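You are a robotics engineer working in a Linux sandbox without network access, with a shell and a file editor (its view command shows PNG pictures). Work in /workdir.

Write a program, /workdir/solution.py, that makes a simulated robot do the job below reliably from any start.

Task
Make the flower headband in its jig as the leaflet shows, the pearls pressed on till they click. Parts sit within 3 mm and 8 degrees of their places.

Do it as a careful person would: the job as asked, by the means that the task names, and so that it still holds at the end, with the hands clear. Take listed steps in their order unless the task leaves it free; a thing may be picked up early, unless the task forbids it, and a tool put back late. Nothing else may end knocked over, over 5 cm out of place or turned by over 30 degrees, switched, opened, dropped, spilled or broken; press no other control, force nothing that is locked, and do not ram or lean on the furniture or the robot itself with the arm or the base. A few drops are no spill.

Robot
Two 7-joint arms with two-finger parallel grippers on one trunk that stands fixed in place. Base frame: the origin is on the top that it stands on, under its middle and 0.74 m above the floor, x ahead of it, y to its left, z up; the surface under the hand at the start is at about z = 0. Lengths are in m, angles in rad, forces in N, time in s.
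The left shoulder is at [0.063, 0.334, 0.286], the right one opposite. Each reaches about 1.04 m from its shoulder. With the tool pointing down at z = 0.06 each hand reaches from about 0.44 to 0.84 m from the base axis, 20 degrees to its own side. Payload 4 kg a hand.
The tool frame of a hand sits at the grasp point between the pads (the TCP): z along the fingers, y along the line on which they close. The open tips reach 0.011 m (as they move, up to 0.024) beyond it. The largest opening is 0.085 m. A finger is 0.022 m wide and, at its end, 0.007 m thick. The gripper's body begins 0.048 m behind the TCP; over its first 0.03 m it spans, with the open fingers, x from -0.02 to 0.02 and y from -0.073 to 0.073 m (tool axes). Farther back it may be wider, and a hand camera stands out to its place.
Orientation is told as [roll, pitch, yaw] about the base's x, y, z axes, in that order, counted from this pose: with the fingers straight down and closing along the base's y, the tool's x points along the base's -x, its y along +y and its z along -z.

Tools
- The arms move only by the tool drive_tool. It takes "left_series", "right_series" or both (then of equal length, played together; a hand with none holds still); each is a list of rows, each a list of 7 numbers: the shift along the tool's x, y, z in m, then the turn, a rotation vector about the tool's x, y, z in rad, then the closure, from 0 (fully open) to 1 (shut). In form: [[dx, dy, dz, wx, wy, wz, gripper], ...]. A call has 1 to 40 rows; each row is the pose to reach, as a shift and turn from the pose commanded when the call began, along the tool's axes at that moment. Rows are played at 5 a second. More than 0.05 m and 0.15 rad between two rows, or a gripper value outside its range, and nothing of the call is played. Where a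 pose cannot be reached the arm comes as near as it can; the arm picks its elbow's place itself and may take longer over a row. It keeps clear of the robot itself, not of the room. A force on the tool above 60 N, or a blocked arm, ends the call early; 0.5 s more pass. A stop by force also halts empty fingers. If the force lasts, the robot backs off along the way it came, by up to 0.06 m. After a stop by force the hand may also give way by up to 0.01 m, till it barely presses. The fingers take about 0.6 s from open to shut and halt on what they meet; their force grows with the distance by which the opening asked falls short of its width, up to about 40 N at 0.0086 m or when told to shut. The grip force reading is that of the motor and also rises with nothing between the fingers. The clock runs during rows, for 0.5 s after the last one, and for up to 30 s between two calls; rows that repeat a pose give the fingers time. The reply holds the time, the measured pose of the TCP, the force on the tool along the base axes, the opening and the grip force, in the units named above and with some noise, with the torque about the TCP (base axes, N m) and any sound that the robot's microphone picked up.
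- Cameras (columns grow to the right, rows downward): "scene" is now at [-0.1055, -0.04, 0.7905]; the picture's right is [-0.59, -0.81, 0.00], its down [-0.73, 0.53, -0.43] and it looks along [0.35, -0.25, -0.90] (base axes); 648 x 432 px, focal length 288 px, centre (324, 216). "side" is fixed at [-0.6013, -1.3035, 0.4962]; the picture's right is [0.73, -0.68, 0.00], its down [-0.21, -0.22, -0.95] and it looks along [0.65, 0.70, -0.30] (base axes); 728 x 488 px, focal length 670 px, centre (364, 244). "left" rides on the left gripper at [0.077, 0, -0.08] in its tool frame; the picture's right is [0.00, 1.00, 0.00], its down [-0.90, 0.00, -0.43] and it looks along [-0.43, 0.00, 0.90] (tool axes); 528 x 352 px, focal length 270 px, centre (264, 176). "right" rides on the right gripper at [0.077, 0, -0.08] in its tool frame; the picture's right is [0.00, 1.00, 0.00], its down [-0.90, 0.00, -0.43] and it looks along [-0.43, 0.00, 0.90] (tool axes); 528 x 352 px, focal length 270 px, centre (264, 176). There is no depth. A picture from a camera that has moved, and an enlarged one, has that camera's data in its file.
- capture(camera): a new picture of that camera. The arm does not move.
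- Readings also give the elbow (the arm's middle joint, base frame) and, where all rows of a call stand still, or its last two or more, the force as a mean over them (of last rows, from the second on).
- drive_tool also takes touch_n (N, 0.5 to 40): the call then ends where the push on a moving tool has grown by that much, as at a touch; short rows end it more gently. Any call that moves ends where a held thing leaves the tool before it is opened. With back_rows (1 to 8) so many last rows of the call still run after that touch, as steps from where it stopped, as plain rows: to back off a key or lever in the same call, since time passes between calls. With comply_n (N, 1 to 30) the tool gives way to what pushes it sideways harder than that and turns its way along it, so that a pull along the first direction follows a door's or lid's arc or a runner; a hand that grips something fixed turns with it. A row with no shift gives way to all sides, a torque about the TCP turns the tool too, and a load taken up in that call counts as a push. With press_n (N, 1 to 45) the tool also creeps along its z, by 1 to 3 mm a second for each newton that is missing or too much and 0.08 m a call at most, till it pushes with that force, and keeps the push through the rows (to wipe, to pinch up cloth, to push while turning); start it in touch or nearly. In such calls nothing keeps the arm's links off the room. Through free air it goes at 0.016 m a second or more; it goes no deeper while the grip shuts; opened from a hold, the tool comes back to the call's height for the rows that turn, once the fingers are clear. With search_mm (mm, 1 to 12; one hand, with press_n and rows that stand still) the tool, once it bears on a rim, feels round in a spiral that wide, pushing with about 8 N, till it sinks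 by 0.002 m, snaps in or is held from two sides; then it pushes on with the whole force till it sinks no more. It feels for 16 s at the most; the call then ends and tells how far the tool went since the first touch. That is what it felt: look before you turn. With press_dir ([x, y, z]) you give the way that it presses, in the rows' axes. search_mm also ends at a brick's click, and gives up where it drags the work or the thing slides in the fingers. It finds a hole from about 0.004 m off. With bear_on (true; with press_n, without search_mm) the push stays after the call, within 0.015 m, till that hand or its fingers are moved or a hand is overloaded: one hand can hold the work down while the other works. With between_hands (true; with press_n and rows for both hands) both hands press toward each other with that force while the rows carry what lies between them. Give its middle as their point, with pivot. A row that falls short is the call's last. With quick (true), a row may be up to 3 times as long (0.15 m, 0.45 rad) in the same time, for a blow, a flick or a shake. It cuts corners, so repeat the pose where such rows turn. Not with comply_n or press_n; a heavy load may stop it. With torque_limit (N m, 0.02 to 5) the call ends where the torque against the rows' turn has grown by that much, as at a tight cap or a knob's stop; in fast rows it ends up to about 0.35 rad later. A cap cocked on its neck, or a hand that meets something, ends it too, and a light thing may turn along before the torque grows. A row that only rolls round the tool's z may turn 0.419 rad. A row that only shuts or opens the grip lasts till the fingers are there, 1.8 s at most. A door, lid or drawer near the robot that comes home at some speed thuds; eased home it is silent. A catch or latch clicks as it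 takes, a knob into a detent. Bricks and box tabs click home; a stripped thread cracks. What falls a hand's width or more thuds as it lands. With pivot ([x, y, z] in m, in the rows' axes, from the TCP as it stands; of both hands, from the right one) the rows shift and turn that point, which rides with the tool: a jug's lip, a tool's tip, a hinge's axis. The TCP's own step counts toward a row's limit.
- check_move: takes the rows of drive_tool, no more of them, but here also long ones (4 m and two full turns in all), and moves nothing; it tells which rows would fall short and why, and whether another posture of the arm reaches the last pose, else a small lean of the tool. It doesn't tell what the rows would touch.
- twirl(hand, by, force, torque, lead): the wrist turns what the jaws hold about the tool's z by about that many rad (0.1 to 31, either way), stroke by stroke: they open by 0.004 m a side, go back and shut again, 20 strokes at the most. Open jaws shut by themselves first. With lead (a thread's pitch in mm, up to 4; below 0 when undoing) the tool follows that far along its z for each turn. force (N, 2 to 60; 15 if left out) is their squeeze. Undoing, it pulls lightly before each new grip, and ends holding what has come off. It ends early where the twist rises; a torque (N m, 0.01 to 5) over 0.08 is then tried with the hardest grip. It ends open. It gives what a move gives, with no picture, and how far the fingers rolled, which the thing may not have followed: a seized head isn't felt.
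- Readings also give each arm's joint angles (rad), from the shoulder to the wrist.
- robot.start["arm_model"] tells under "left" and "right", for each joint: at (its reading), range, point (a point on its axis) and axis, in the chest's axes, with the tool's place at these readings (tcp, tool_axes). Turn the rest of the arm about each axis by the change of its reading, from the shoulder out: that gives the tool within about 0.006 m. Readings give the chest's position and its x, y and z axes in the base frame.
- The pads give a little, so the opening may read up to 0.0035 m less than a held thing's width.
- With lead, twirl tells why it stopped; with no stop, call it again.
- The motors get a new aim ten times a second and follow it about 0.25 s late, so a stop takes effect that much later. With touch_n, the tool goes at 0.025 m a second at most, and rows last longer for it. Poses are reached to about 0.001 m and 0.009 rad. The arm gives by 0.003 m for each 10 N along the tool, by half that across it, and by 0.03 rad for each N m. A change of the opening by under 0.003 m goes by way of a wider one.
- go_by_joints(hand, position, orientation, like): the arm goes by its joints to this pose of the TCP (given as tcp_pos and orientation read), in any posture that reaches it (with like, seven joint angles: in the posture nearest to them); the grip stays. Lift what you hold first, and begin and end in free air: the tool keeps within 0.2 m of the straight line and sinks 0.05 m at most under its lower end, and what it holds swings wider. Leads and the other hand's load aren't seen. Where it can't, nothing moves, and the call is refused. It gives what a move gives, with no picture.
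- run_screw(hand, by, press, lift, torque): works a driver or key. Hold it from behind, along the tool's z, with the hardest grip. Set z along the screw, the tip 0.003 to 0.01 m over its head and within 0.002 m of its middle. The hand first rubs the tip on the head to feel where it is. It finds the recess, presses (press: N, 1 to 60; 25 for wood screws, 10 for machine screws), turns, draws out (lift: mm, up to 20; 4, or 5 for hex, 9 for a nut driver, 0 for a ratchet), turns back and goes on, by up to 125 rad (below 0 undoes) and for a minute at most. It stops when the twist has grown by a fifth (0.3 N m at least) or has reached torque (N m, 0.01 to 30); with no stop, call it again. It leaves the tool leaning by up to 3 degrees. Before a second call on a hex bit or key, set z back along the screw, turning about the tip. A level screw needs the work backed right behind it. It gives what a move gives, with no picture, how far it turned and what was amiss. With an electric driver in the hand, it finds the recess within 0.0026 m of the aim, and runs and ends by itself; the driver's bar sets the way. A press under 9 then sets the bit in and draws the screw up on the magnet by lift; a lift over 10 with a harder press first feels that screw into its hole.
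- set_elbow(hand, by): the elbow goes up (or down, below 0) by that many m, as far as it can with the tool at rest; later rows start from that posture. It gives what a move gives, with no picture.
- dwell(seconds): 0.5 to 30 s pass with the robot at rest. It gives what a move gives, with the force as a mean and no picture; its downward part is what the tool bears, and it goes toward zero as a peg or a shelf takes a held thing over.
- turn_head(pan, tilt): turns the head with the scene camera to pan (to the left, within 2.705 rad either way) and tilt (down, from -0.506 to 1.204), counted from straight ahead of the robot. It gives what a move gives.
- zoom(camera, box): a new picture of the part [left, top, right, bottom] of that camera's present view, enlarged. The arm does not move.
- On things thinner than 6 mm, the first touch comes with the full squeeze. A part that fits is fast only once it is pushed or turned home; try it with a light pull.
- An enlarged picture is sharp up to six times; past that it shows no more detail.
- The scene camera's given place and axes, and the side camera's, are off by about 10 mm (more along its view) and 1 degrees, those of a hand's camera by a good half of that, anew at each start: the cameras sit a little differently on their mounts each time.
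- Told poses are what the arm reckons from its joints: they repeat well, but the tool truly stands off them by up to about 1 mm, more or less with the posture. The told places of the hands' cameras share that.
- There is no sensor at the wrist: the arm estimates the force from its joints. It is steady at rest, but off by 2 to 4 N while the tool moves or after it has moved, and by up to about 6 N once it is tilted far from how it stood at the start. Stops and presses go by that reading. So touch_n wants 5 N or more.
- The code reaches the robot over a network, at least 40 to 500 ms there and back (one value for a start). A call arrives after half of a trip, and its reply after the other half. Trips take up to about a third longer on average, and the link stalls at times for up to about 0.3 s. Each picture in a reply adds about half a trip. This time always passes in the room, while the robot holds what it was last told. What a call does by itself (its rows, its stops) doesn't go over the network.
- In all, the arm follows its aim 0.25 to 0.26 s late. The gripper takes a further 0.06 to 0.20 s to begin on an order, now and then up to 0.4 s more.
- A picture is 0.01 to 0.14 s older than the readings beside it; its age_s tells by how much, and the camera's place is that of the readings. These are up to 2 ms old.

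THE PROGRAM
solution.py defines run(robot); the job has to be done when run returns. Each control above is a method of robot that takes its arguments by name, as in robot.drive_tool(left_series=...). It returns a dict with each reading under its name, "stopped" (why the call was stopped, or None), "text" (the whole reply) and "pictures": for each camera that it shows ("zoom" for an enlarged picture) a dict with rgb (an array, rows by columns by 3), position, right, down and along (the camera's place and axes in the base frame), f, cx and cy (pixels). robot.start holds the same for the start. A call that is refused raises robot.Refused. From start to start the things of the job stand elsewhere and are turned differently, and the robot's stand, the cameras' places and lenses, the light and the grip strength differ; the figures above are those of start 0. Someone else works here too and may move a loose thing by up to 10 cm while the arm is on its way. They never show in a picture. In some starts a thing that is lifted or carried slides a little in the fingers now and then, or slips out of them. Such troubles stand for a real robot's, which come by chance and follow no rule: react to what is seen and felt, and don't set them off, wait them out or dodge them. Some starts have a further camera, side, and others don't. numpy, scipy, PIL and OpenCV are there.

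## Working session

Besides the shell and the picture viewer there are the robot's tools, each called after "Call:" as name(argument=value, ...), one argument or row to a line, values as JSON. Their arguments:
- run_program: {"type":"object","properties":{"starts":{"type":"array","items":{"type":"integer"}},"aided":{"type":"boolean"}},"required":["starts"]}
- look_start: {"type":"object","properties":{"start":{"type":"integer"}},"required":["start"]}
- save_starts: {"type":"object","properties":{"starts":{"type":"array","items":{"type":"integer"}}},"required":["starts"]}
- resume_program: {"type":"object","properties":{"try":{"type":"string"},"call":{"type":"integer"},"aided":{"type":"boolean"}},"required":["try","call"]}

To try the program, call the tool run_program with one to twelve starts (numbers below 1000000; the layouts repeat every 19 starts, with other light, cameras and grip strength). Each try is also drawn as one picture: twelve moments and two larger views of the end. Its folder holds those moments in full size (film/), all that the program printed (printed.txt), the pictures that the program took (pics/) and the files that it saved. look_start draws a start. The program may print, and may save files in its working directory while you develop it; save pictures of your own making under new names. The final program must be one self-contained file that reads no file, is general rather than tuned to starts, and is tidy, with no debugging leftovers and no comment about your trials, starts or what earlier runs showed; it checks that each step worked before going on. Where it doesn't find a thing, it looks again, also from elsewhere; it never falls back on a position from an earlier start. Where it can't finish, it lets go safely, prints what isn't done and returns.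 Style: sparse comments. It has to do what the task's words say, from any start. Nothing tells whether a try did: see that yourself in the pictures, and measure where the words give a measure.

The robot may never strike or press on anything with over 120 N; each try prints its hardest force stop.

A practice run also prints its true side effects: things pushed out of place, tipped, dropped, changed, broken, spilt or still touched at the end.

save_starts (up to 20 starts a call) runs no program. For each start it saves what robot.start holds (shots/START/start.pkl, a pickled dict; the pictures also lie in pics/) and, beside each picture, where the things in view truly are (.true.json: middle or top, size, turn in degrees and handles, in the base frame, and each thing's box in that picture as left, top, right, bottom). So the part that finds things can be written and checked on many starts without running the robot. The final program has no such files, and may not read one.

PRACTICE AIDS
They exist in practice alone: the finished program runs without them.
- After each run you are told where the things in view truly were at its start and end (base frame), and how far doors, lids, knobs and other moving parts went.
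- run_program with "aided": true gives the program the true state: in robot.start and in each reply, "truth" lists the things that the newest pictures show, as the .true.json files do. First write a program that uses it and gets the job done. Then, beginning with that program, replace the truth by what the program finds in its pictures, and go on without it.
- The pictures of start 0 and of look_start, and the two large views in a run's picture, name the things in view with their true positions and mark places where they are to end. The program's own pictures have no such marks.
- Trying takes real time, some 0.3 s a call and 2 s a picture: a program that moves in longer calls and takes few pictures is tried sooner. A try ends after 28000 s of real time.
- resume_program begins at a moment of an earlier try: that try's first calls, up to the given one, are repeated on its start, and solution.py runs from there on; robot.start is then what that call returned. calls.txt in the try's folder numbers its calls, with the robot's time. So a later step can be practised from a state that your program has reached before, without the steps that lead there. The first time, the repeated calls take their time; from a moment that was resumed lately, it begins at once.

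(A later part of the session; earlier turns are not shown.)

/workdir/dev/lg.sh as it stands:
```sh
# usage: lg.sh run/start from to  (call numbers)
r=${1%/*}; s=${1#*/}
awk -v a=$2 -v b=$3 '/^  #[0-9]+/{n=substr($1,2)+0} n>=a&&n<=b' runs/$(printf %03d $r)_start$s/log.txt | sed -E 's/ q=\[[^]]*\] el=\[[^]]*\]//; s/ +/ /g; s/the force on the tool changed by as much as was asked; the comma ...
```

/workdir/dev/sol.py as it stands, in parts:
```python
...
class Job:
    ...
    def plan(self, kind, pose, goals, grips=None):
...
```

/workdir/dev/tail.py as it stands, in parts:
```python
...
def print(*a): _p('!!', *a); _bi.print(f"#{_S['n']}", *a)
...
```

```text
#419 found yellow at [ -28.45 -272.03    3.  ] tilt 0 (true 180, off [0.5  0.86 0.  ])
#504 FAULT pearl right early
#507 pearl (right): it slipped out of the fingers; looking again
#553 FAULT pearl left late
#556 pearl (left): it slipped out of the fingers; looking again
#585 found pearl at [-6.39  7.09  7.66] tilt 101 (true 100, off [ 0.67  0.97 -0.34])
#616 found pearl at [-11.32  -4.31   7.  ] tilt 0 (true 0, off [-0.25  0.57  0.  ])
#652 found pearl at [158.06 -22.31  -5.  ] tilt 0 (true 0, off [0.12 0.5  0.  ])
#663 FAULT pearl middle early
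#666 pearl (middle): it slipped out of the fingers; looking again
#696 found pearl at [148.92 -16.11  -5.  ] tilt 0 (true 0, off [-0.02  0.71  0.  ])
#739 SCORE ban 0.5/0/-1/0; blu 1.4/0/1/0; pur 1.4/0/-1/0; gre 0.8/0/0/0; yel 1.4/0/1/180; yel 1.4/0/-1/180; pin 1.8/0/0/0; whi 0.8/0/0/0; pea 1.4/0/0/0; pea 1.4/0/0/0; pea 1.8/0/0/0
#739 END todo=0 real=1459s cpu=127s

start 31: the program ran to its end; ended at 1332 s after 1142 calls; force stops 0; side effects: none; picture: runs/017_start31/film.png
truly, at the start (base frame, m): headband middle [0.108, -0.176, 0.019], turned -26.0 degrees; leaf ring middle [0.279, -0.637, 0.023], turned -69.0 degrees; large petal ring middle [0.238, -0.725, 0.023], turned -69.0 degrees; small petal ring middle [0.255, -0.573, 0.023], turned -69.0 degrees; medium petal ring middle [0.191, -0.598, 0.023], turned -69.0 degrees; small petal ring middle [0.303, -0.701, 0.023], turned -69.0 degrees; medium petal ring middle [0.318, -0.55, 0.023], turned -69.0 degrees; small petal ring middle [0.214, -0.661, 0.023], turned -69.0 degrees; snap pearl middle [0.355, -0.073, 0.027], turned 86.0 degrees; snap pearl middle [0.352, -0.123, 0.027], turned 86.0 degrees; snap pearl middle [0.348, -0.173, 0.027], turned 86.0 degrees; screw finial middle [0.382, 0.115, 0.03], turned 90.0 degrees; pearl board middle [0.352, -0.123, 0.012], turned -94.0 degrees; round bead middle [0.382, 0.165, 0.028], turned -90.0 degrees; barrel bead middle [0.334, 0.115, 0.028], turned -90.0 degrees; petal board middle [0.276, -0.638, 0.013], turned -69.0 degrees
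truly, at the end (base frame, m): headband middle [0.292, -0.374, 0.031], turned -90.0 degrees; leaf ring middle [0.347, -0.375, 0.029], turned -90.0 degrees; large petal ring middle [0.347, -0.374, 0.035], turned -30.0 degrees; small petal ring middle [0.347, -0.375, 0.041], turned -46.0 degrees; medium petal ring middle [0.326, -0.321, 0.029], turned -18.0 degrees; small petal ring middle [0.326, -0.321, 0.035], turned -30.0 degrees; medium petal ring middle [0.325, -0.428, 0.029], turned 54.0 degrees; small petal ring middle [0.325, -0.428, 0.035], turned -28.0 degrees; snap pearl middle [0.326, -0.321, 0.045], turned -111.0 degrees; snap pearl middle [0.099, -0.38, 0.007], turned 103.0 degrees; snap pearl middle [0.325, -0.428, 0.045], turned 40.0 degrees
#95 straightened band jig
#112 FAULT blue right late
#115 blue (right): it slipped out of the fingers; looking again
#134 straightened band jig
#150 found blue at [  54.25 -106.2    -1.95] tilt 24 (true 23, off [ 0.43 -0.04  0.05])
#156 dragged blue at [  54.25 -106.2    -1.95] tilt 24 (true 23, off [0.43 0.96 0.05]) way [-0.71 -0.71  0.  ]
#164 found blue at [  53.96 -105.33   -4.92] tilt 5 (true 23, off [ 0.14  1.84 -2.92])
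#171 blue (right): the fingers met something; looking again
#188 found blue at [  53.95 -106.45   -1.83] tilt 24 (true 23, off [0.13 0.71 0.17])
#198 FAULT blue right late
#201 blue (right): it slipped out of the fingers; looking again
#210 found blue at [117.63 -37.08  -9.  ] tilt 0 (true 180, off [-0.17  1.07  0.  ])
#270 FAULT green middle late
#273 green (middle): it slipped out of the fingers; looking again
#293 found green at [73.91 24.34 31.72] tilt 21 (true 20, off [ 0.11  0.5  -0.28])
#378 FAULT pink middle late
#381 pink (middle): it slipped out of the fingers; looking again
#407 found pink at [ 20.54 -33.43  12.47] tilt 27 (true 26, off [-0.27  0.74 -0.53])
#413 dragged pink at [ 20.54 -33.43  12.47] tilt 27 (true 0, off [ 2.73 -3.26  9.47]) way [-0.71  0.71  0.  ]
#429 found pink at [ 17.03 -29.38   3.  ] tilt 0 (true 0, off [ 0.22 -0.21  0.  ])
#435 dragged pink at [ 17.03 -29.38   3.  ] tilt 0 (true 0, off [  9.22 -16.21   0.  ]) way [-0.5   0.87  0.  ]
#451 found pink at [  7.57 -12.42   3.  ] tilt 0 (true 0, off [-0.24  0.75  0.  ])
#537 FAULT pearl left late
#540 pearl (left): it slipped out of the fingers; looking again
#572 found pearl at [-44.01 136.93  -5.88] tilt 180 (true 180, off [ 0.21  0.1  -0.88])
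#607 found pearl at [-9.08  1.98  6.53] tilt 97 (true 96, off [ 0.12  0.15 -1.47])
#642 found pearl at [-8.19  4.14  7.  ] tilt 0 (true 0, off [0.01 0.31 0.  ])
#678 FAULT pearl middle late
#681 pearl (middle): it slipped out of the fingers; looking again
#1138 Stopped: no pearl part was found. Not done: pearl (middle)
#1142 SCORE ban 0.9/-0/0/0; blu 0.7/-0/0/180; pur 0.5/-0/0/0; gre 0.3/-0/0/0; yel 0.7/-0/2/0; yel 0.5/-0/0/0; pin 0.9/-0/0/0; whi 0.3/-0/-1/0; pea 0.7/-0/0/0; pea 0.5/-0/0/0; pea 57.6/-6/0/0
#1142 END todo=1 real=1978s cpu=173s

start 32: the program ran to its end; ended at 2223 s after 1456 calls; force stops 0; side effects: none; picture: runs/017_start32/film.png
truly, at the start (base frame, m): headband middle [0.288, 0.393, 0.019], turned -78.0 degrees; leaf ring middle [0.217, -0.148, 0.023], turned -77.0 degrees; large petal ring middle [0.165, -0.229, 0.023], turned -77.0 degrees; small petal ring middle [0.202, -0.082, 0.023], turned -77.0 degrees; medium petal ring middle [0.135, -0.097, 0.023], turned -77.0 degrees; small petal ring middle [0.232, -0.214, 0.023], turned -77.0 degrees; medium petal ring middle [0.267, -0.067, 0.023], turned -77.0 degrees; small petal ring middle [0.15, -0.163, 0.023], turned -77.0 degrees; snap pearl middle [0.425, 0.405, 0.027], turned 107.0 degrees; snap pearl middle [0.439, 0.357, 0.027], turned 107.0 degrees; snap pearl middle [0.454, 0.309, 0.027], turned 107.0 degrees; screw finial middle [0.382, 0.615, 0.03], turned 90.0 degrees; leaflet middle [0.504, 0.034, 0.133], turned -96.0 degrees; barrel bead middle [0.334, 0.615, 0.028], turned -90.0 degrees; pearl board middle [0.439, 0.357, 0.012], turned -73.0 degrees; round bead middle [0.382, 0.665, 0.028], turned -90.0 degrees
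truly, at the end (base frame, m): headband middle [0.292, 0.124, 0.031], turned -90.0 degrees; leaf ring middle [0.347, 0.125, 0.029], turned -45.0 degrees; large petal ring middle [0.347, 0.124, 0.035], turned -29.0 degrees; small petal ring middle [0.347, 0.125, 0.041], turned -46.0 degrees; medium petal ring middle [0.325, 0.178, 0.029], turned -19.0 degrees; small petal ring middle [0.326, 0.071, 0.035], turned -31.0 degrees; medium petal ring middle [0.326, 0.071, 0.029], turned -92.0 degrees; small petal ring middle [0.325, 0.178, 0.035], turned -31.0 degrees; snap pearl middle [0.326, 0.071, 0.045], turned -13.0 degrees; snap pearl middle [0.26, 0.123, 0.02], turned 155.0 degrees; snap pearl middle [0.325, 0.178, 0.045], turned 77.0 degrees
 [-11.17  -0.79   6.89] tilt 96 (true 96, off [ 0.11 -0.32 -1.11])
#686 found pearl at [-10.46   1.74   7.  ] tilt 0 (true 0, off [-0.17  0.21  0.  ])
#725 FAULT pearl left early
#728 pearl (left): it slipped out of the fingers; looking again
#781 found pearl at [ 50.2  184.81  -5.01] tilt 131 (true 133, off [-0.12 -0.86 -0.01])
#816 found pearl at [-7.14 20.04  5.28] tilt 180 (true 180, off [ 0.19  0.5  -1.72])
#847 found pearl at [-10.17  -1.11   6.46] tilt 96 (true 96, off [ 0.11  0.36 -1.54])
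#879 found pearl at [-9.23 -6.88  7.  ] tilt 0 (true 0, off [ 0.04 -0.41  0.  ])
#889 FAULT pearl middle way
#892 pearl (middle): it slipped out of the fingers; looking again
#922 found pearl at [ 3.17 45.67  7.15] tilt 97 (true 96, off [-0.45  0.11 -0.85])
#928 dragged pearl at [ 3.17 45.67  7.15] tilt 97 (true 82, off [-0.45  9.11 -0.85]) way [ 0. -1.  0.]
#949 straightened band jig
#972 straightened band jig
#995 straightened band jig
#1008 found pearl at [-3.68 38.24  5.96] tilt 134 (true 133, off [-0.31 -0.31 -1.04])
#1038 found pearl at [-8.33  3.48  6.25] tilt 133 (true 133, off [-0.05 -0.05 -0.75])
#1073 found pearl at [-3.34 15.9   6.68] tilt 137 (true 133, off [-0.03 -0.65 -0.32])
#1110 found pearl at [-13.84  10.83   6.48] tilt 132 (true 133, off [ 0.46 -0.7  -0.52])
#1145 found pearl at [-15.82  15.24   7.  ] tilt 0 (true 133, off [-0.51 -0.28  0.  ])
#1176 pearl (middle): it did not click; looking again
#1201 straightened band jig
#1227 found pearl at [71.14 -9.05 39.18] tilt 98 (true 96, off [ 0.41 -0.76 -0.82])
#1243 pearl (middle): no way to its place; looking again
#1277 found pearl at [-7.37  0.52  7.35] tilt 98 (true 96, off [-0.09 -0.02 -0.65])
#1293 pearl (middle): no way to its place; looking again
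#1327 found pearl at [-7.64  0.12  7.15] tilt 98 (true 96, off [-0.36 -0.42 -0.85])
#1334 dragged pearl at [-7.64  0.12  7.15] tilt 98 (true 119, off [-8.36  1.58 -0.85]) way [ 0.97 -0.26  0.  ]
#1363 found pearl at [ 1.63 -0.27  7.09] tilt 133 (true 133, off [-0.09  0.18  0.09])
#1398 found pearl at [-10.92  17.17   6.72] tilt 133 (true 133, off [ 0.4  -0.36 -0.28])
#1434 found pearl at [-8.51 17.85  5.59] tilt 180 (true 180, off [-0.19  0.31 -1.41])
#1452 Stopped: the pearl part would not go on. Not done: pearl (middle)
#1456 SCORE ban 0.5/-0/0/0; blu 0.5/-0/-2/0; pur 0.8/-0/-1/0; gre 0.8/-0/0/0; yel 0.5/-0/-1/0; yel 0.8/-0/-1/0; pin 0.4/-0/1/0; whi 0.8/-0/-1/0; pea 0.5/-0/0/0; pea 0.8/-0/0/0; pea 57.4/-6/0/0
#1456 END todo=1 real=2956s cpu=209s

start 33: the program ran to its end; ended at 1315 s after 984 calls; force stops 0; side effects: none; picture: runs/017_start33/film.png
truly, at the start (base frame, m): headband middle [0.181, -0.009, 0.019], turned 119.0 degrees; leaf ring middle [0.255, -0.511, 0.023], turned -95.0 degrees; large petal ring middle [0.181, -0.573, 0.023], turned -95.0 degrees; small petal ring middle [0.261, -0.444, 0.023], turned -95.0 degrees; medium petal ring middle [0.192, -0.438, 0.023], turned -95.0 degrees; small petal ring middle [0.25, -0.579, 0.023], turned -95.0 degrees; medium petal ring middle [0.328, -0.449, 0.023], turned -95.0 degrees; small petal ring middle [0.187, -0.506, 0.023], turned -95.0 degrees; snap pearl middle [0.443, -0.03, 0.027], turned 82.0 degrees; snap pearl middle [0.436, -0.079, 0.027], turned 82.0 degrees; snap pearl middle [0.429, -0.129, 0.027], turned 82.0 degrees; pearl board middle [0.436, -0.079, 0.012], turned -98.0 degrees; leaflet middle [0.588, -0.303, 0.133], turned -90.0 degrees; screw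 finial middle [0.382, 0.215, 0.03], turned 90.0 degrees; petal board middle [0.252, -0.511, 0.013], turned -95.0 degrees; barrel bead middle [0.334, 0.215, 0.028], turned -90.0 degrees
truly, at the end (base frame, m): headband middle [0.292, -0.275, 0.031], turned -90.0 degrees; leaf ring middle [0.347, -0.276, 0.029], turned -45.0 degrees; large petal ring middle [0.347, -0.275, 0.035], turned -30.0 degrees; small petal ring middle [0.347, -0.276, 0.041], turned -46.0 degrees; medium petal ring middle [0.325, -0.222, 0.029], turned -18.0 degrees; small petal ring middle [0.325, -0.222, 0.035], turned -31.0 degrees; medium petal ring middle [0.325, -0.329, 0.029], turned -90.0 degrees; small petal ring middle [0.325, -0.329, 0.035], turned 88.0 degrees; snap pearl middle [0.325, -0.329, 0.045], turned 169.0 degrees; snap pearl middle [0.325, -0.222, 0.045], turned 85.0 degrees; snap pearl middle [0.347, -0.275, 0.051], turned 83.0 degrees
ound yellow at [ 29.17 -54.86  20.56] tilt 16 (true 17, off [ 0.35 -0.01 -0.44])
#266 dragged yellow at [ 29.17 -54.86  20.56] tilt 16 (true 32, off [ 13.35 -11.01  10.56]) way [-1.  0. -0.]
#289 found yellow at [ 16.02 -44.29   9.64] tilt 30 (true 32, off [ 0.18 -0.47 -0.36])
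#300 dragged yellow at [ 16.02 -44.29   9.64] tilt 30 (true 6, off [ 2.18 -0.47  5.64]) way [-0.26  0.97  0.  ]
#314 found yellow at [ 13.07 -43.86   3.  ] tilt 0 (true 0, off [-0.77 -0.04  0.  ])
#320 dragged yellow at [ 13.07 -43.86   3.  ] tilt 0 (true 0, off [  3.23 -17.04   0.  ]) way [-0.26  0.97  0.  ]
#334 found yellow at [  8.02 -25.93   3.  ] tilt 0 (true 0, off [-0.85 -0.12  0.  ])
#344 FAULT yellow right way
#347 yellow (right): it slipped out of the fingers; looking again
#362 found yellow at [22.17 -2.93  3.  ] tilt 0 (true 180, off [-0.73 -0.09  0.  ])
#475 FAULT pearl right late
#478 pearl (right): it slipped out of the fingers; looking again
#506 found pearl at [  2.66 -41.83   7.41] tilt 101 (true 100, off [-0.18 -0.03 -0.59])
#516 dragged pearl at [  2.66 -41.83   7.41] tilt 101 (true 56, off [-0.18 -9.03 -1.59]) way [0. 1. 0.]
#543 found pearl at [ 24.91 -35.2    6.59] tilt 136 (true 133, off [-0.94 -0.36 -0.41])
#549 dragged pearl at [ 24.91 -35.2    6.59] tilt 136 (true 113, off [ 4.06 -7.36 -1.41]) way [-0.5   0.87  0.  ]
#576 found pearl at [ 18.91 -24.56   7.2 ] tilt 97 (true 96, off [-0.95 -0.73 -0.8 ])
#606 found pearl at [-9.96  0.54  7.21] tilt 96 (true 96, off [-0.87  0.32 -0.79])
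#637 found pearl at [-9.47  4.64  7.  ] tilt 0 (true 0, off [-0.39  0.42  0.  ])
#673 FAULT pearl left way
#676 pearl (left): it slipped out of the fingers; looking again
#705 found pearl at [ 29.61 156.96  -5.33] tilt 134 (true 133, off [-0.56 -0.2  -0.33])
#736 found pearl at [-9.1  -5.52  6.9 ] tilt 133 (true 133, off [ 0.   -0.74 -0.1 ])
#766 found pearl at [-8.91 -2.23  7.04] tilt 93 (true 96, off [-0.82 -0.45 -0.96])
#796 found pearl at [-10.    3.5   7. ] tilt 0 (true 0, off [-0.92  0.28  0.  ])
#832 FAULT pearl middle early
#835 pearl (middle): it slipped out of the fingers; looking again
#907 found pearl at [-19.14 191.99  -5.26] tilt 93 (true 96, off [ 0.64 -0.24 -1.26])
#942 found pearl at [-9.8   3.98  7.  ] tilt 0 (true 0, off [-0.72 -0.24  0.  ])
#984 SCORE ban 0.2/0/-0/0; blu 0.7/0/-0/0; pur 0.5/0/-0/0; gre 0.9/0/-0/0; yel 0.7/0/-2/180; yel 0.5/0/-1/0; pin 0.1/0/-0/0; whi 0.9/0/-1/0; pea 0.7/0/0/0; pea 0.5/0/0/0; pea 0.1/0/0/0
#984 END todo=0 real=1998s cpu=158s

start 34: the program ran to its end; ended at 836 s after 612 calls; force stops 0; side effects: none; picture: runs/017_start34/film.png
truly, at the start (base frame, m): headband middle [0.197, -0.148, 0.019], turned 146.0 degrees; leaf ring middle [0.219, -0.656, 0.023], turned -80.0 degrees; large petal ring middle [0.163, -0.735, 0.023], turned -80.0 degrees; small petal ring middle [0.207, -0.589, 0.023], turned -80.0 degrees; medium petal ring middle [0.139, -0.601, 0.023], turned -80.0 degrees; small petal ring middle [0.23, -0.723, 0.023], turned -80.0 degrees; medium petal ring middle [0.273, -0.578, 0.023], turned -80.0 degrees; small petal ring middle [0.151, -0.668, 0.023], turned -80.0 degrees; snap pearl middle [0.385, -0.092, 0.027], turned 80.0 degrees; snap pearl middle [0.376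, -0.141, 0.027], turned 80.0 degrees; snap pearl middle [0.367, -0.191, 0.027], turned 80.0 degrees; petal board middle [0.216, -0.657, 0.013], turned -80.0 degrees; screw finial middle [0.382, 0.115, 0.03], turned 90.0 degrees; round bead middle [0.382, 0.165, 0.028], turned -90.0 degrees; barrel bead middle [0.334, 0.115, 0.028], turned -90.0 degrees; pearl board middle [0.376, -0.141, 0.012], turned -100.0 degrees
truly, at the end (base frame, m): headband middle [0.292, -0.375, 0.031], turned -90.0 degrees; leaf ring middle [0.348, -0.375, 0.029], turned 0.0 degrees; large petal ring middle [0.348, -0.375, 0.035], turned -30.0 degrees; small petal ring middle [0.347, -0.375, 0.041], turned 90.0 degrees; medium petal ring middle [0.326, -0.322, 0.029], turned -17.0 degrees; small petal ring middle [0.326, -0.321, 0.035], turned 31.0 degrees; medium petal ring middle [0.326, -0.428, 0.029], turned -90.0 degrees; small petal ring middle [0.326, -0.428, 0.035], turned -30.0 degrees; snap pearl middle [0.326, -0.321, 0.045], turned 48.0 degrees; snap pearl middle [0.326, -0.428, 0.045], turned 41.0 degrees; snap pearl middle [0.347, -0.375, 0.051], turned 51.0 degrees
#177 FAULT yellow right early
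#180 yellow (right): it slipped out of the fingers; looking again
#186 found yellow at [ -96.45 -258.31    3.  ] tilt 0 (true 0, off [-0.03  1.2   0.  ])
#221 FAULT yellow left late
#224 yellow (left): it slipped out of the fingers; looking again
#240 found yellow at [ 6.83 25.64  3.  ] tilt 0 (true 180, off [-0.93 -0.16  0.  ])
#250 FAULT yellow left late
#253 yellow (left): it slipped out of the fingers; looking again
#269 found yellow at [24.82 17.51  3.  ] tilt 0 (true 0, off [-0.96 -0.34  0.  ])
#275 dragged yellow at [24.82 17.51  3.  ] tilt 0 (true 0, off [16.04  8.66  0.  ]) way [-0.86 -0.5  -0.  ]
#290 found yellow at [7.23 8.69 3.  ] tilt 0 (true 0, off [-0.57 -0.11  0.  ])
#350 FAULT white middle late
#353 white (middle): it slipped out of the fingers; looking again
#371 found white at [13.31 29.52  3.  ] tilt 0 (true 180, off [-0.44 -0.3   0.  ])
#381 FAULT white middle early
#384 white (middle): it slipped out of the fingers; looking again
#402 found white at [  3.91 -16.86   3.  ] tilt 0 (true 0, off [0.03 0.36 0.  ])
#437 FAULT pearl right way
#440 pearl (right): it slipped out of the fingers; looking again
#468 found pearl at [66.61 85.59  7.  ] tilt 0 (true 0, off [ 0.02 -0.38  0.  ])
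#504 FAULT pearl left way
#507 pearl (left): it slipped out of the fingers; looking again
#522 found pearl at [ 69.69 139.69  -5.  ] tilt 0 (true 0, off [-0.74 -0.29  0.  ])
#593 straightened band jig
#612 SCORE ban 0.9/-0/0/0; blu 1.7/-0/0/0; pur 1.4/-0/1/0; gre 1.8/-0/0/0; yel 1.7/-0/0/0; yel 1.4/-0/1/0; pin 1.8/-0/0/0; whi 0.8/-0/0/0; pea 1.7/-0/0/0; pea 1.4/-0/0/0; pea 0.8/-0/0/0
#612 END todo=0 real=1154s cpu=71s

start 35: the program ran to its end; ended at 644 s after 548 calls; force stops 0; side effects: none; picture: runs/017_start35/film.png
truly, at the start (base frame, m): headband middle [0.134, -0.161, 0.019], turned -55.0 degrees; leaf ring middle [0.327, -0.658, 0.023], turned -90.0 degrees; large petal ring middle [0.258, -0.726, 0.023], turned -90.0 degrees; small petal ring middle [0.326, -0.59, 0.023], turned -90.0 degrees; medium petal ring middle [0.257, -0.59, 0.023], turned -90.0 degrees; small petal ring middle [0.327, -0.726, 0.023], turned -90.0 degrees; medium petal ring middle [0.393, -0.589, 0.023], turned -90.0 degrees; small petal ring middle [0.258, -0.658, 0.023], turned -90.0 degrees; snap pearl middle [0.462, -0.112, 0.027], turned 66.0 degrees; snap pearl middle [0.441, -0.158, 0.027], turned 66.0 degrees; snap pearl middle [0.42, -0.203, 0.027], turned 66.0 degrees; pearl board middle [0.441, -0.158, 0.012], turned -114.0 degrees; petal board middle [0.324, -0.658, 0.013], turned -90.0 degrees; screw finial middle [0.382, 0.115, 0.03], turned 90.0 degrees; round bead middle [0.382, 0.165, 0.028], turned -90.0 degrees; barrel bead middle [0.334, 0.115, 0.028], turned -90.0 degrees
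truly, at the end (base frame, m): headband middle [0.293, -0.375, 0.031], turned -91.0 degrees; leaf ring middle [0.347, -0.375, 0.029], turned -91.0 degrees; large petal ring middle [0.348, -0.375, 0.035], turned -30.0 degrees; small petal ring middle [0.348, -0.376, 0.041], turned -46.0 degrees; medium petal ring middle [0.327, -0.322, 0.029], turned -18.0 degrees; small petal ring middle [0.326, -0.321, 0.035], turned -31.0 degrees; medium petal ring middle [0.326, -0.428, 0.029], turned -91.0 degrees; small petal ring middle [0.325, -0.429, 0.035], turned -30.0 degrees; snap pearl middle [0.348, -0.376, 0.051], turned 163.0 degrees; snap pearl middle [0.326, -0.429, 0.045], turned 0.0 degrees; snap pearl middle [0.327, -0.322, 0.045], turned 50.0 degrees
#102 FAULT blue right late
#105 blue (right): it slipped out of the fingers; looking again
#114 found blue at [  57.49 -116.37   -9.  ] tilt 0 (true 0, off [ 0.05 -0.54  0.  ])
#175 FAULT green middle late
#178 green (middle): it slipped out of the fingers; looking again
#198 found green at [73.23 23.62 31.7 ] tilt 20 (true 20, off [ 0.38 -0.5  -0.3 ])
#233 FAULT yellow right late
#236 yellow (right): it slipped out of the fingers; looking again
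#251 found yellow at [ 41.   -87.79   3.  ] tilt 0 (true 0, off [ 0.47 -0.    0.  ])
#262 FAULT yellow right early
#265 yellow (right): it slipped out of the fingers; looking again
#280 found yellow at [ 44.61 -86.02   3.  ] tilt 0 (true 0, off [ 0.08 -0.22  0.  ])
#390 FAULT pearl right way
#393 pearl (right): it slipped out of the fingers; looking again
#408 found pearl at [118.04 113.2   -5.  ] tilt 0 (true 0, off [-0.08  0.21  0.  ])
#443 FAULT pearl left early
#446 pearl (left): it slipped out of the fingers; looking again
#487 found pearl at [129.68 204.09  -5.  ] tilt 0 (true 0, off [0.29 0.14 0.  ])
#493 dragged pearl at [129.68 204.09  -5.  ] tilt 0 (true 0, off [15.29 -4.86  0.  ]) way [-0.97  0.26 -0.  ]
#507 found pearl at [113.08 209.75  -5.  ] tilt 0 (true 0, off [ 0.68 -0.25  0.  ])
#548 SCORE ban 1.1/0/-1/0; blu 0.7/0/-1/0; pur 1.6/0/-0/0; gre 0.2/0/-1/0; yel 0.8/0/-0/0; yel 0.9/0/-1/0; pin 0.8/0/-0/0; whi 1.2/0/-1/0; pea 0.4/0/0/0; pea 1.6/0/0/0; pea 1.2/0/0/0
#548 END todo=0 real=940s cpu=70s

start 36: the program ran to its end; ended at 1656 s after 1070 calls; force stops 0; side effects: none; picture: runs/017_start36/film.png
truly, at the start (base frame, m): headband middle [0.146, 0.176, 0.019], turned 71.0 degrees; leaf ring middle [0.29, -0.369, 0.023], turned -102.0 degrees; large petal ring middle [0.209, -0.422, 0.023], turned -102.0 degrees; small petal ring middle [0.304, -0.303, 0.023], turned -102.0 degrees; medium petal ring middle [0.236, -0.289, 0.023], turned -102.0 degrees; small petal ring middle [0.276, -0.436, 0.023], turned -102.0 degrees; medium petal ring middle [0.369, -0.316, 0.023], turned -102.0 degrees; small petal ring middle [0.223, -0.355, 0.023], turned -102.0 degrees; snap pearl middle [0.403, 0.194, 0.027], turned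 97.0 degrees; snap pearl middle [0.409, 0.144, 0.027], turned 97.0 degrees; snap pearl middle [0.415, 0.095, 0.027], turned 97.0 degrees; leaflet middle [0.578, -0.06, 0.133], turned -85.0 degrees; pearl board middle [0.409, 0.144, 0.012], turned -83.0 degrees; petal board middle [0.287, -0.369, 0.013], turned -102.0 degrees; screw finial middle [0.382, 0.415, 0.03], turned 90.0 degrees
truly, at the end (base frame, m): headband middle [0.292, -0.075, 0.031], turned -90.0 degrees; leaf ring middle [0.348, -0.074, 0.029], turned 45.0 degrees; large petal ring middle [0.347, -0.074, 0.035], turned -90.0 degrees; small petal ring middle [0.347, -0.075, 0.041], turned -90.0 degrees; medium petal ring middle [0.325, -0.021, 0.029], turned -90.0 degrees; small petal ring middle [0.325, -0.021, 0.035], turned -90.0 degrees; medium petal ring middle [0.326, -0.129, 0.029], turned -90.0 degrees; small petal ring middle [0.326, -0.129, 0.035], turned -90.0 degrees; snap pearl middle [0.326, -0.128, 0.045], turned 60.0 degrees; snap pearl middle [0.325, -0.021, 0.045], turned 111.0 degrees; snap pearl middle [0.347, -0.075, 0.051], turned 31.0 degrees
#149 FAULT green middle early
#152 green (middle): it slipped out of the fingers; looking again
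#167 found green at [  28.87 -259.45    9.91] tilt 16 (true 16, off [-0.17  0.88 -0.09])
#181 FAULT green middle late
#184 green (middle): it slipped out of the fingers; looking again
#197 found green at [125.07 -23.12  -9.  ] tilt 0 (true 0, off [-0.07 -0.15  0.  ])
#237 FAULT yellow right late
#240 yellow (right): it slipped out of the fingers; looking again
#255 found yellow at [ 68.05 -26.99  24.57] tilt 0 (true 0, off [-0.11  1.19  1.57])
#289 straightened yellow right
#348 straightened yellow left
#387 FAULT white middle late
#390 white (middle): it slipped out of the fingers; looking again
#412 straightened blue right
#433 straightened purple left
#456 straightened yellow right
#460 found white at [ 62.61 -12.69  29.48] tilt 0 (true 0, off [-0.49  1.52  0.48])
#495 FAULT pearl right late
#498 pearl (right): it slipped out of the fingers; looking again
#520 straightened blue right
#543 straightened yellow right
#567 straightened yellow left
#580 found pearl at [ 59.08 -27.45  23.89] tilt 0 (true 44, off [-0.08  0.76  0.89])
#586 dragged pearl at [ 59.08 -27.45  23.89] tilt 0 (true 83, off [ 9.92 -1.24  3.89]) way [-0.97  0.26  0.  ]
#613 found pearl at [31.44 -5.2   7.82] tilt 101 (true 100, off [ 0.36  1.12 -0.18])
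#643 found pearl at [-5.3   1.98  7.55] tilt 102 (true 100, off [-0.34  1.44 -0.45])
#673 found pearl at [-13.57  -0.67   7.  ] tilt 0 (true 0, off [-0.63  0.82  0.  ])
#709 FAULT pearl left early
#712 pearl (left): it slipped out of the fingers; looking again
#822 found pearl at [129.79  61.09  -4.54] tilt 96 (true 96, off [-0.04  1.03 -0.54])
#860 found pearl at [-7.9   6.33  7.  ] tilt 0 (true 0, off [ 0.07 -0.2   0.  ])
#870 FAULT pearl middle late
#873 pearl (middle): it slipped out of the fingers; looking again
#936 found pearl at [-55.88 -19.72   6.5 ] tilt 137 (true 133, off [-0.01 -0.07 -0.5 ])
#966 found pearl at [  0.68 -11.32   6.12] tilt 180 (true 180, off [-0.42  0.11 -0.88])
#997 found pearl at [-9.29  1.52  7.27] tilt 94 (true 96, off [-0.34 -0.   -0.73])
#1028 found pearl at [-12.1    7.27   7.  ] tilt 0 (true 0, off [-0.13 -0.24  0.  ])
#1070 SCORE ban 0.4/0/0/0; blu 1.1/0/0/0; pur 0.6/0/0/0; gre 1.4/0/0/0; yel 1.1/0/0/0; yel 0.6/0/0/0; pin 0.9/0/0/0; whi 0.2/0/0/0; pea 0.9/0/0/0; pea 0.6/0/0/0; pea 0.2/0/0/0
#1070 END todo=0 real=2265s cpu=133s
```

```bash
cd /workdir && cat > dev/su.py <<'E'
import re,glob,sys,collections
C=collections.defaultdict(list)
for d in sorted(glob.glob(f'runs/{int(sys.argv[1]):03d}_*')):
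    prev=None; plan=None
    for l in open(d+'/log.txt'):
        m=re.match(r'!! found pearl.*tilt (\d+) \(true (\d+)',l)
        if m:
            if prev and plan: C[(prev,plan)].append(int(m[2]))
            prev=int(m[2]); plan=None
        elif l.startswith('  plan') and prev and not plan:
            h=re.search(r'lean=(\d+) hold=\[ *([-\d.]+) +([-\d.]+) +([-\d.]+)',l); plan=(int(h[1]),round(float(h[2])),round(float(h[3])))
            if plan[2]!=0: plan=(plan[0],'plain')
        elif l.startswith('!! ') and ('dragged' in l or 'looking again' in l): prev=None
        elif l.startswith('=='): prev=None
for k in sorted(C,key=str): print(k,C[k])
E
python3 dev/su.py 17; grep -c "band" runs/017_start19/printed.txt; grep "band" runs/017_start19/log.txt | grep '!!' | head; sh dev/lg.sh 17/19 367 375 200; sh dev/lg.sh 17/32 1227 1244 160 | grep -v err= | tail -8
```

```text
(100, (0, 0, 0)) [100]
(100, (12, -9, 0)) [0, 0, 0, 0]
(100, (6, 'plain')) [100, 96]
(133, (0, -6, 0)) [133, 96]
(133, (0, 0, 0)) [133]
(133, (12, -2, 0)) [100]
(133, (12, -9, 0)) [133, 133, 180, 133, 100, 180, 133, 133, 133, 180, 133, 180]
(133, (6, 'plain')) [133, 133, 133, 133, 133, 133, 96, 133]
(133, (6, 3, 0)) [133]
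(180, (12, -1, 0)) [180]
(180, (12, -9, 0)) [96, 96, 96, 96, 96, 96]
(180, (6, 'plain')) [96]
(96, (0, 0, 0)) [96]
(96, (12, -9, 0)) [0, 0, 0, 0, 0, 0, 0, 0, 0, 0, 0]
(96, (6, 'plain')) [133, 96, 96, 96, 96, 96]
0
 #367 pic 100 right side_views
!! found pearl at [-28.79 25.15 7.77] tilt 97 (true 96, off [-0.38 0.49 -0.23])
 plan right lean=12 hold=[-0.71 0.41 20.2 ] w=0.016 twist=13->-45
 #370 t=489.9 r n=16 p=[ 241.7 -448.9 99.9] w=27.9 F=[-0.1, -1.5, -0.9] 
 #371 pic 101 right grasp
 fit306 grasp pearl p=[ 241.62 -449.57 19.94] yaw=154.6 tilt=96.7 d=[-0.16 -0.06 0 ] [0 0 0.] shares=[1.0, 1.0, 1.0] | truth d=[-0.38 0.43 -0.06] yaw=-95.0 tilt=96
 #372 t=491.7 r n=3 p=[ 241.2 -449.4 70. ] w=27.9 F=[0.6, -0.3, -2.9] 
 err=[-0.35 -0.05 -0.28] [ 0.09 -0.09 -0.1 ]
 #373 t=493.1 r n=3 p=[ 241.2 -449.2 58.7] w=27.9 F=[0.4, -0.2, -0.8] 
 err=[-0.35 0.15 0.42] [0.12 0.03 0.01]
 #374 t=495.0 r n=6 p=[ 241.5 -448.7 46.9] w=27.9 F=[0.8, -0.5, 0.5] {'touch_n': 8} stopped in row 6 (right hand): the force on the tool changed by as much as was asked; the commanded pose now lies on
 err=[-0.05 0.65 6.62] [ 0.23 -0.09 0.01]
!! pearl (right): the fingers met something; looking again
 #375 t=497.0 r n=6 p=[ 241.1 -448.5 106.3] w=27.9 F=[-1.6, -0.9, -3.2] 
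 err=[-0.4 0.2 -0.6] [-0.11 0.11 0 ]
 #1238 t=1897.8 l n=3 p=[347.1 121.4 94.5] w=15.1 F=[2.6, -0.9, -0.5] 
 #1239 check: left hand would fall short: row 10 (row 10: the arm would meet the robot's body; short by 0.022 m and 0.105 rad; another posture of the arm reache
 #1240 check: left hand would fall short: row 10 (row 10: the arm would meet the robot's body; short by 0.027 m and 0.105 rad; another posture of the arm reache
 #1241 check: left hand would fall short: row 9 (row 9: the arm would meet the robot's body; short by 0.006 m and 0.052 rad; another posture of the arm reaches 
 #1242 check: left hand would fall short: row 11 (row 11: the arm would meet the robot's body; short by 0.037 m and 0.087 rad; another posture of the arm reache
 #1243 check: left hand would fall short: row 10 (row 10: the arm would meet the robot's body; short by 0.009 m and 0.035 rad; another posture of the arm reache
!! pearl (middle): no way to its place; looking again
 #1244 t=1900.8 l n=2 p=[347.1 121.5 94.4] w=15.1 F=[2.5, -0.8, -0.7] 
```

```bash
cd /workdir; ls; wc -l src/*; cat dev/build.sh; ls tries 2>/dev/null | tail -5
```

```text
dev
pics
runs
shots
solution.py
src
src_v1
src_v2
src_v3
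src_v4
start0
  139 src/a_head.py
  315 src/b_view.py
  233 src/c_fit.py
  148 src/d_arm.py
  194 src/e_plan.py
  624 src/f_job.py
 1653 total
cd /workdir; cat src/[a-y]_*.py > dev/sol.py
if [ "$1" = dev ]; then cat dev/sol.py dev/tail.py > solution.py; fi
if [ "$1" = fault ]; then cat dev/sol.py dev/tail.py dev/fault.py > solution.py; fi
if [ "$1" = final ]; then cp dev/sol.py solution.py; fi
```

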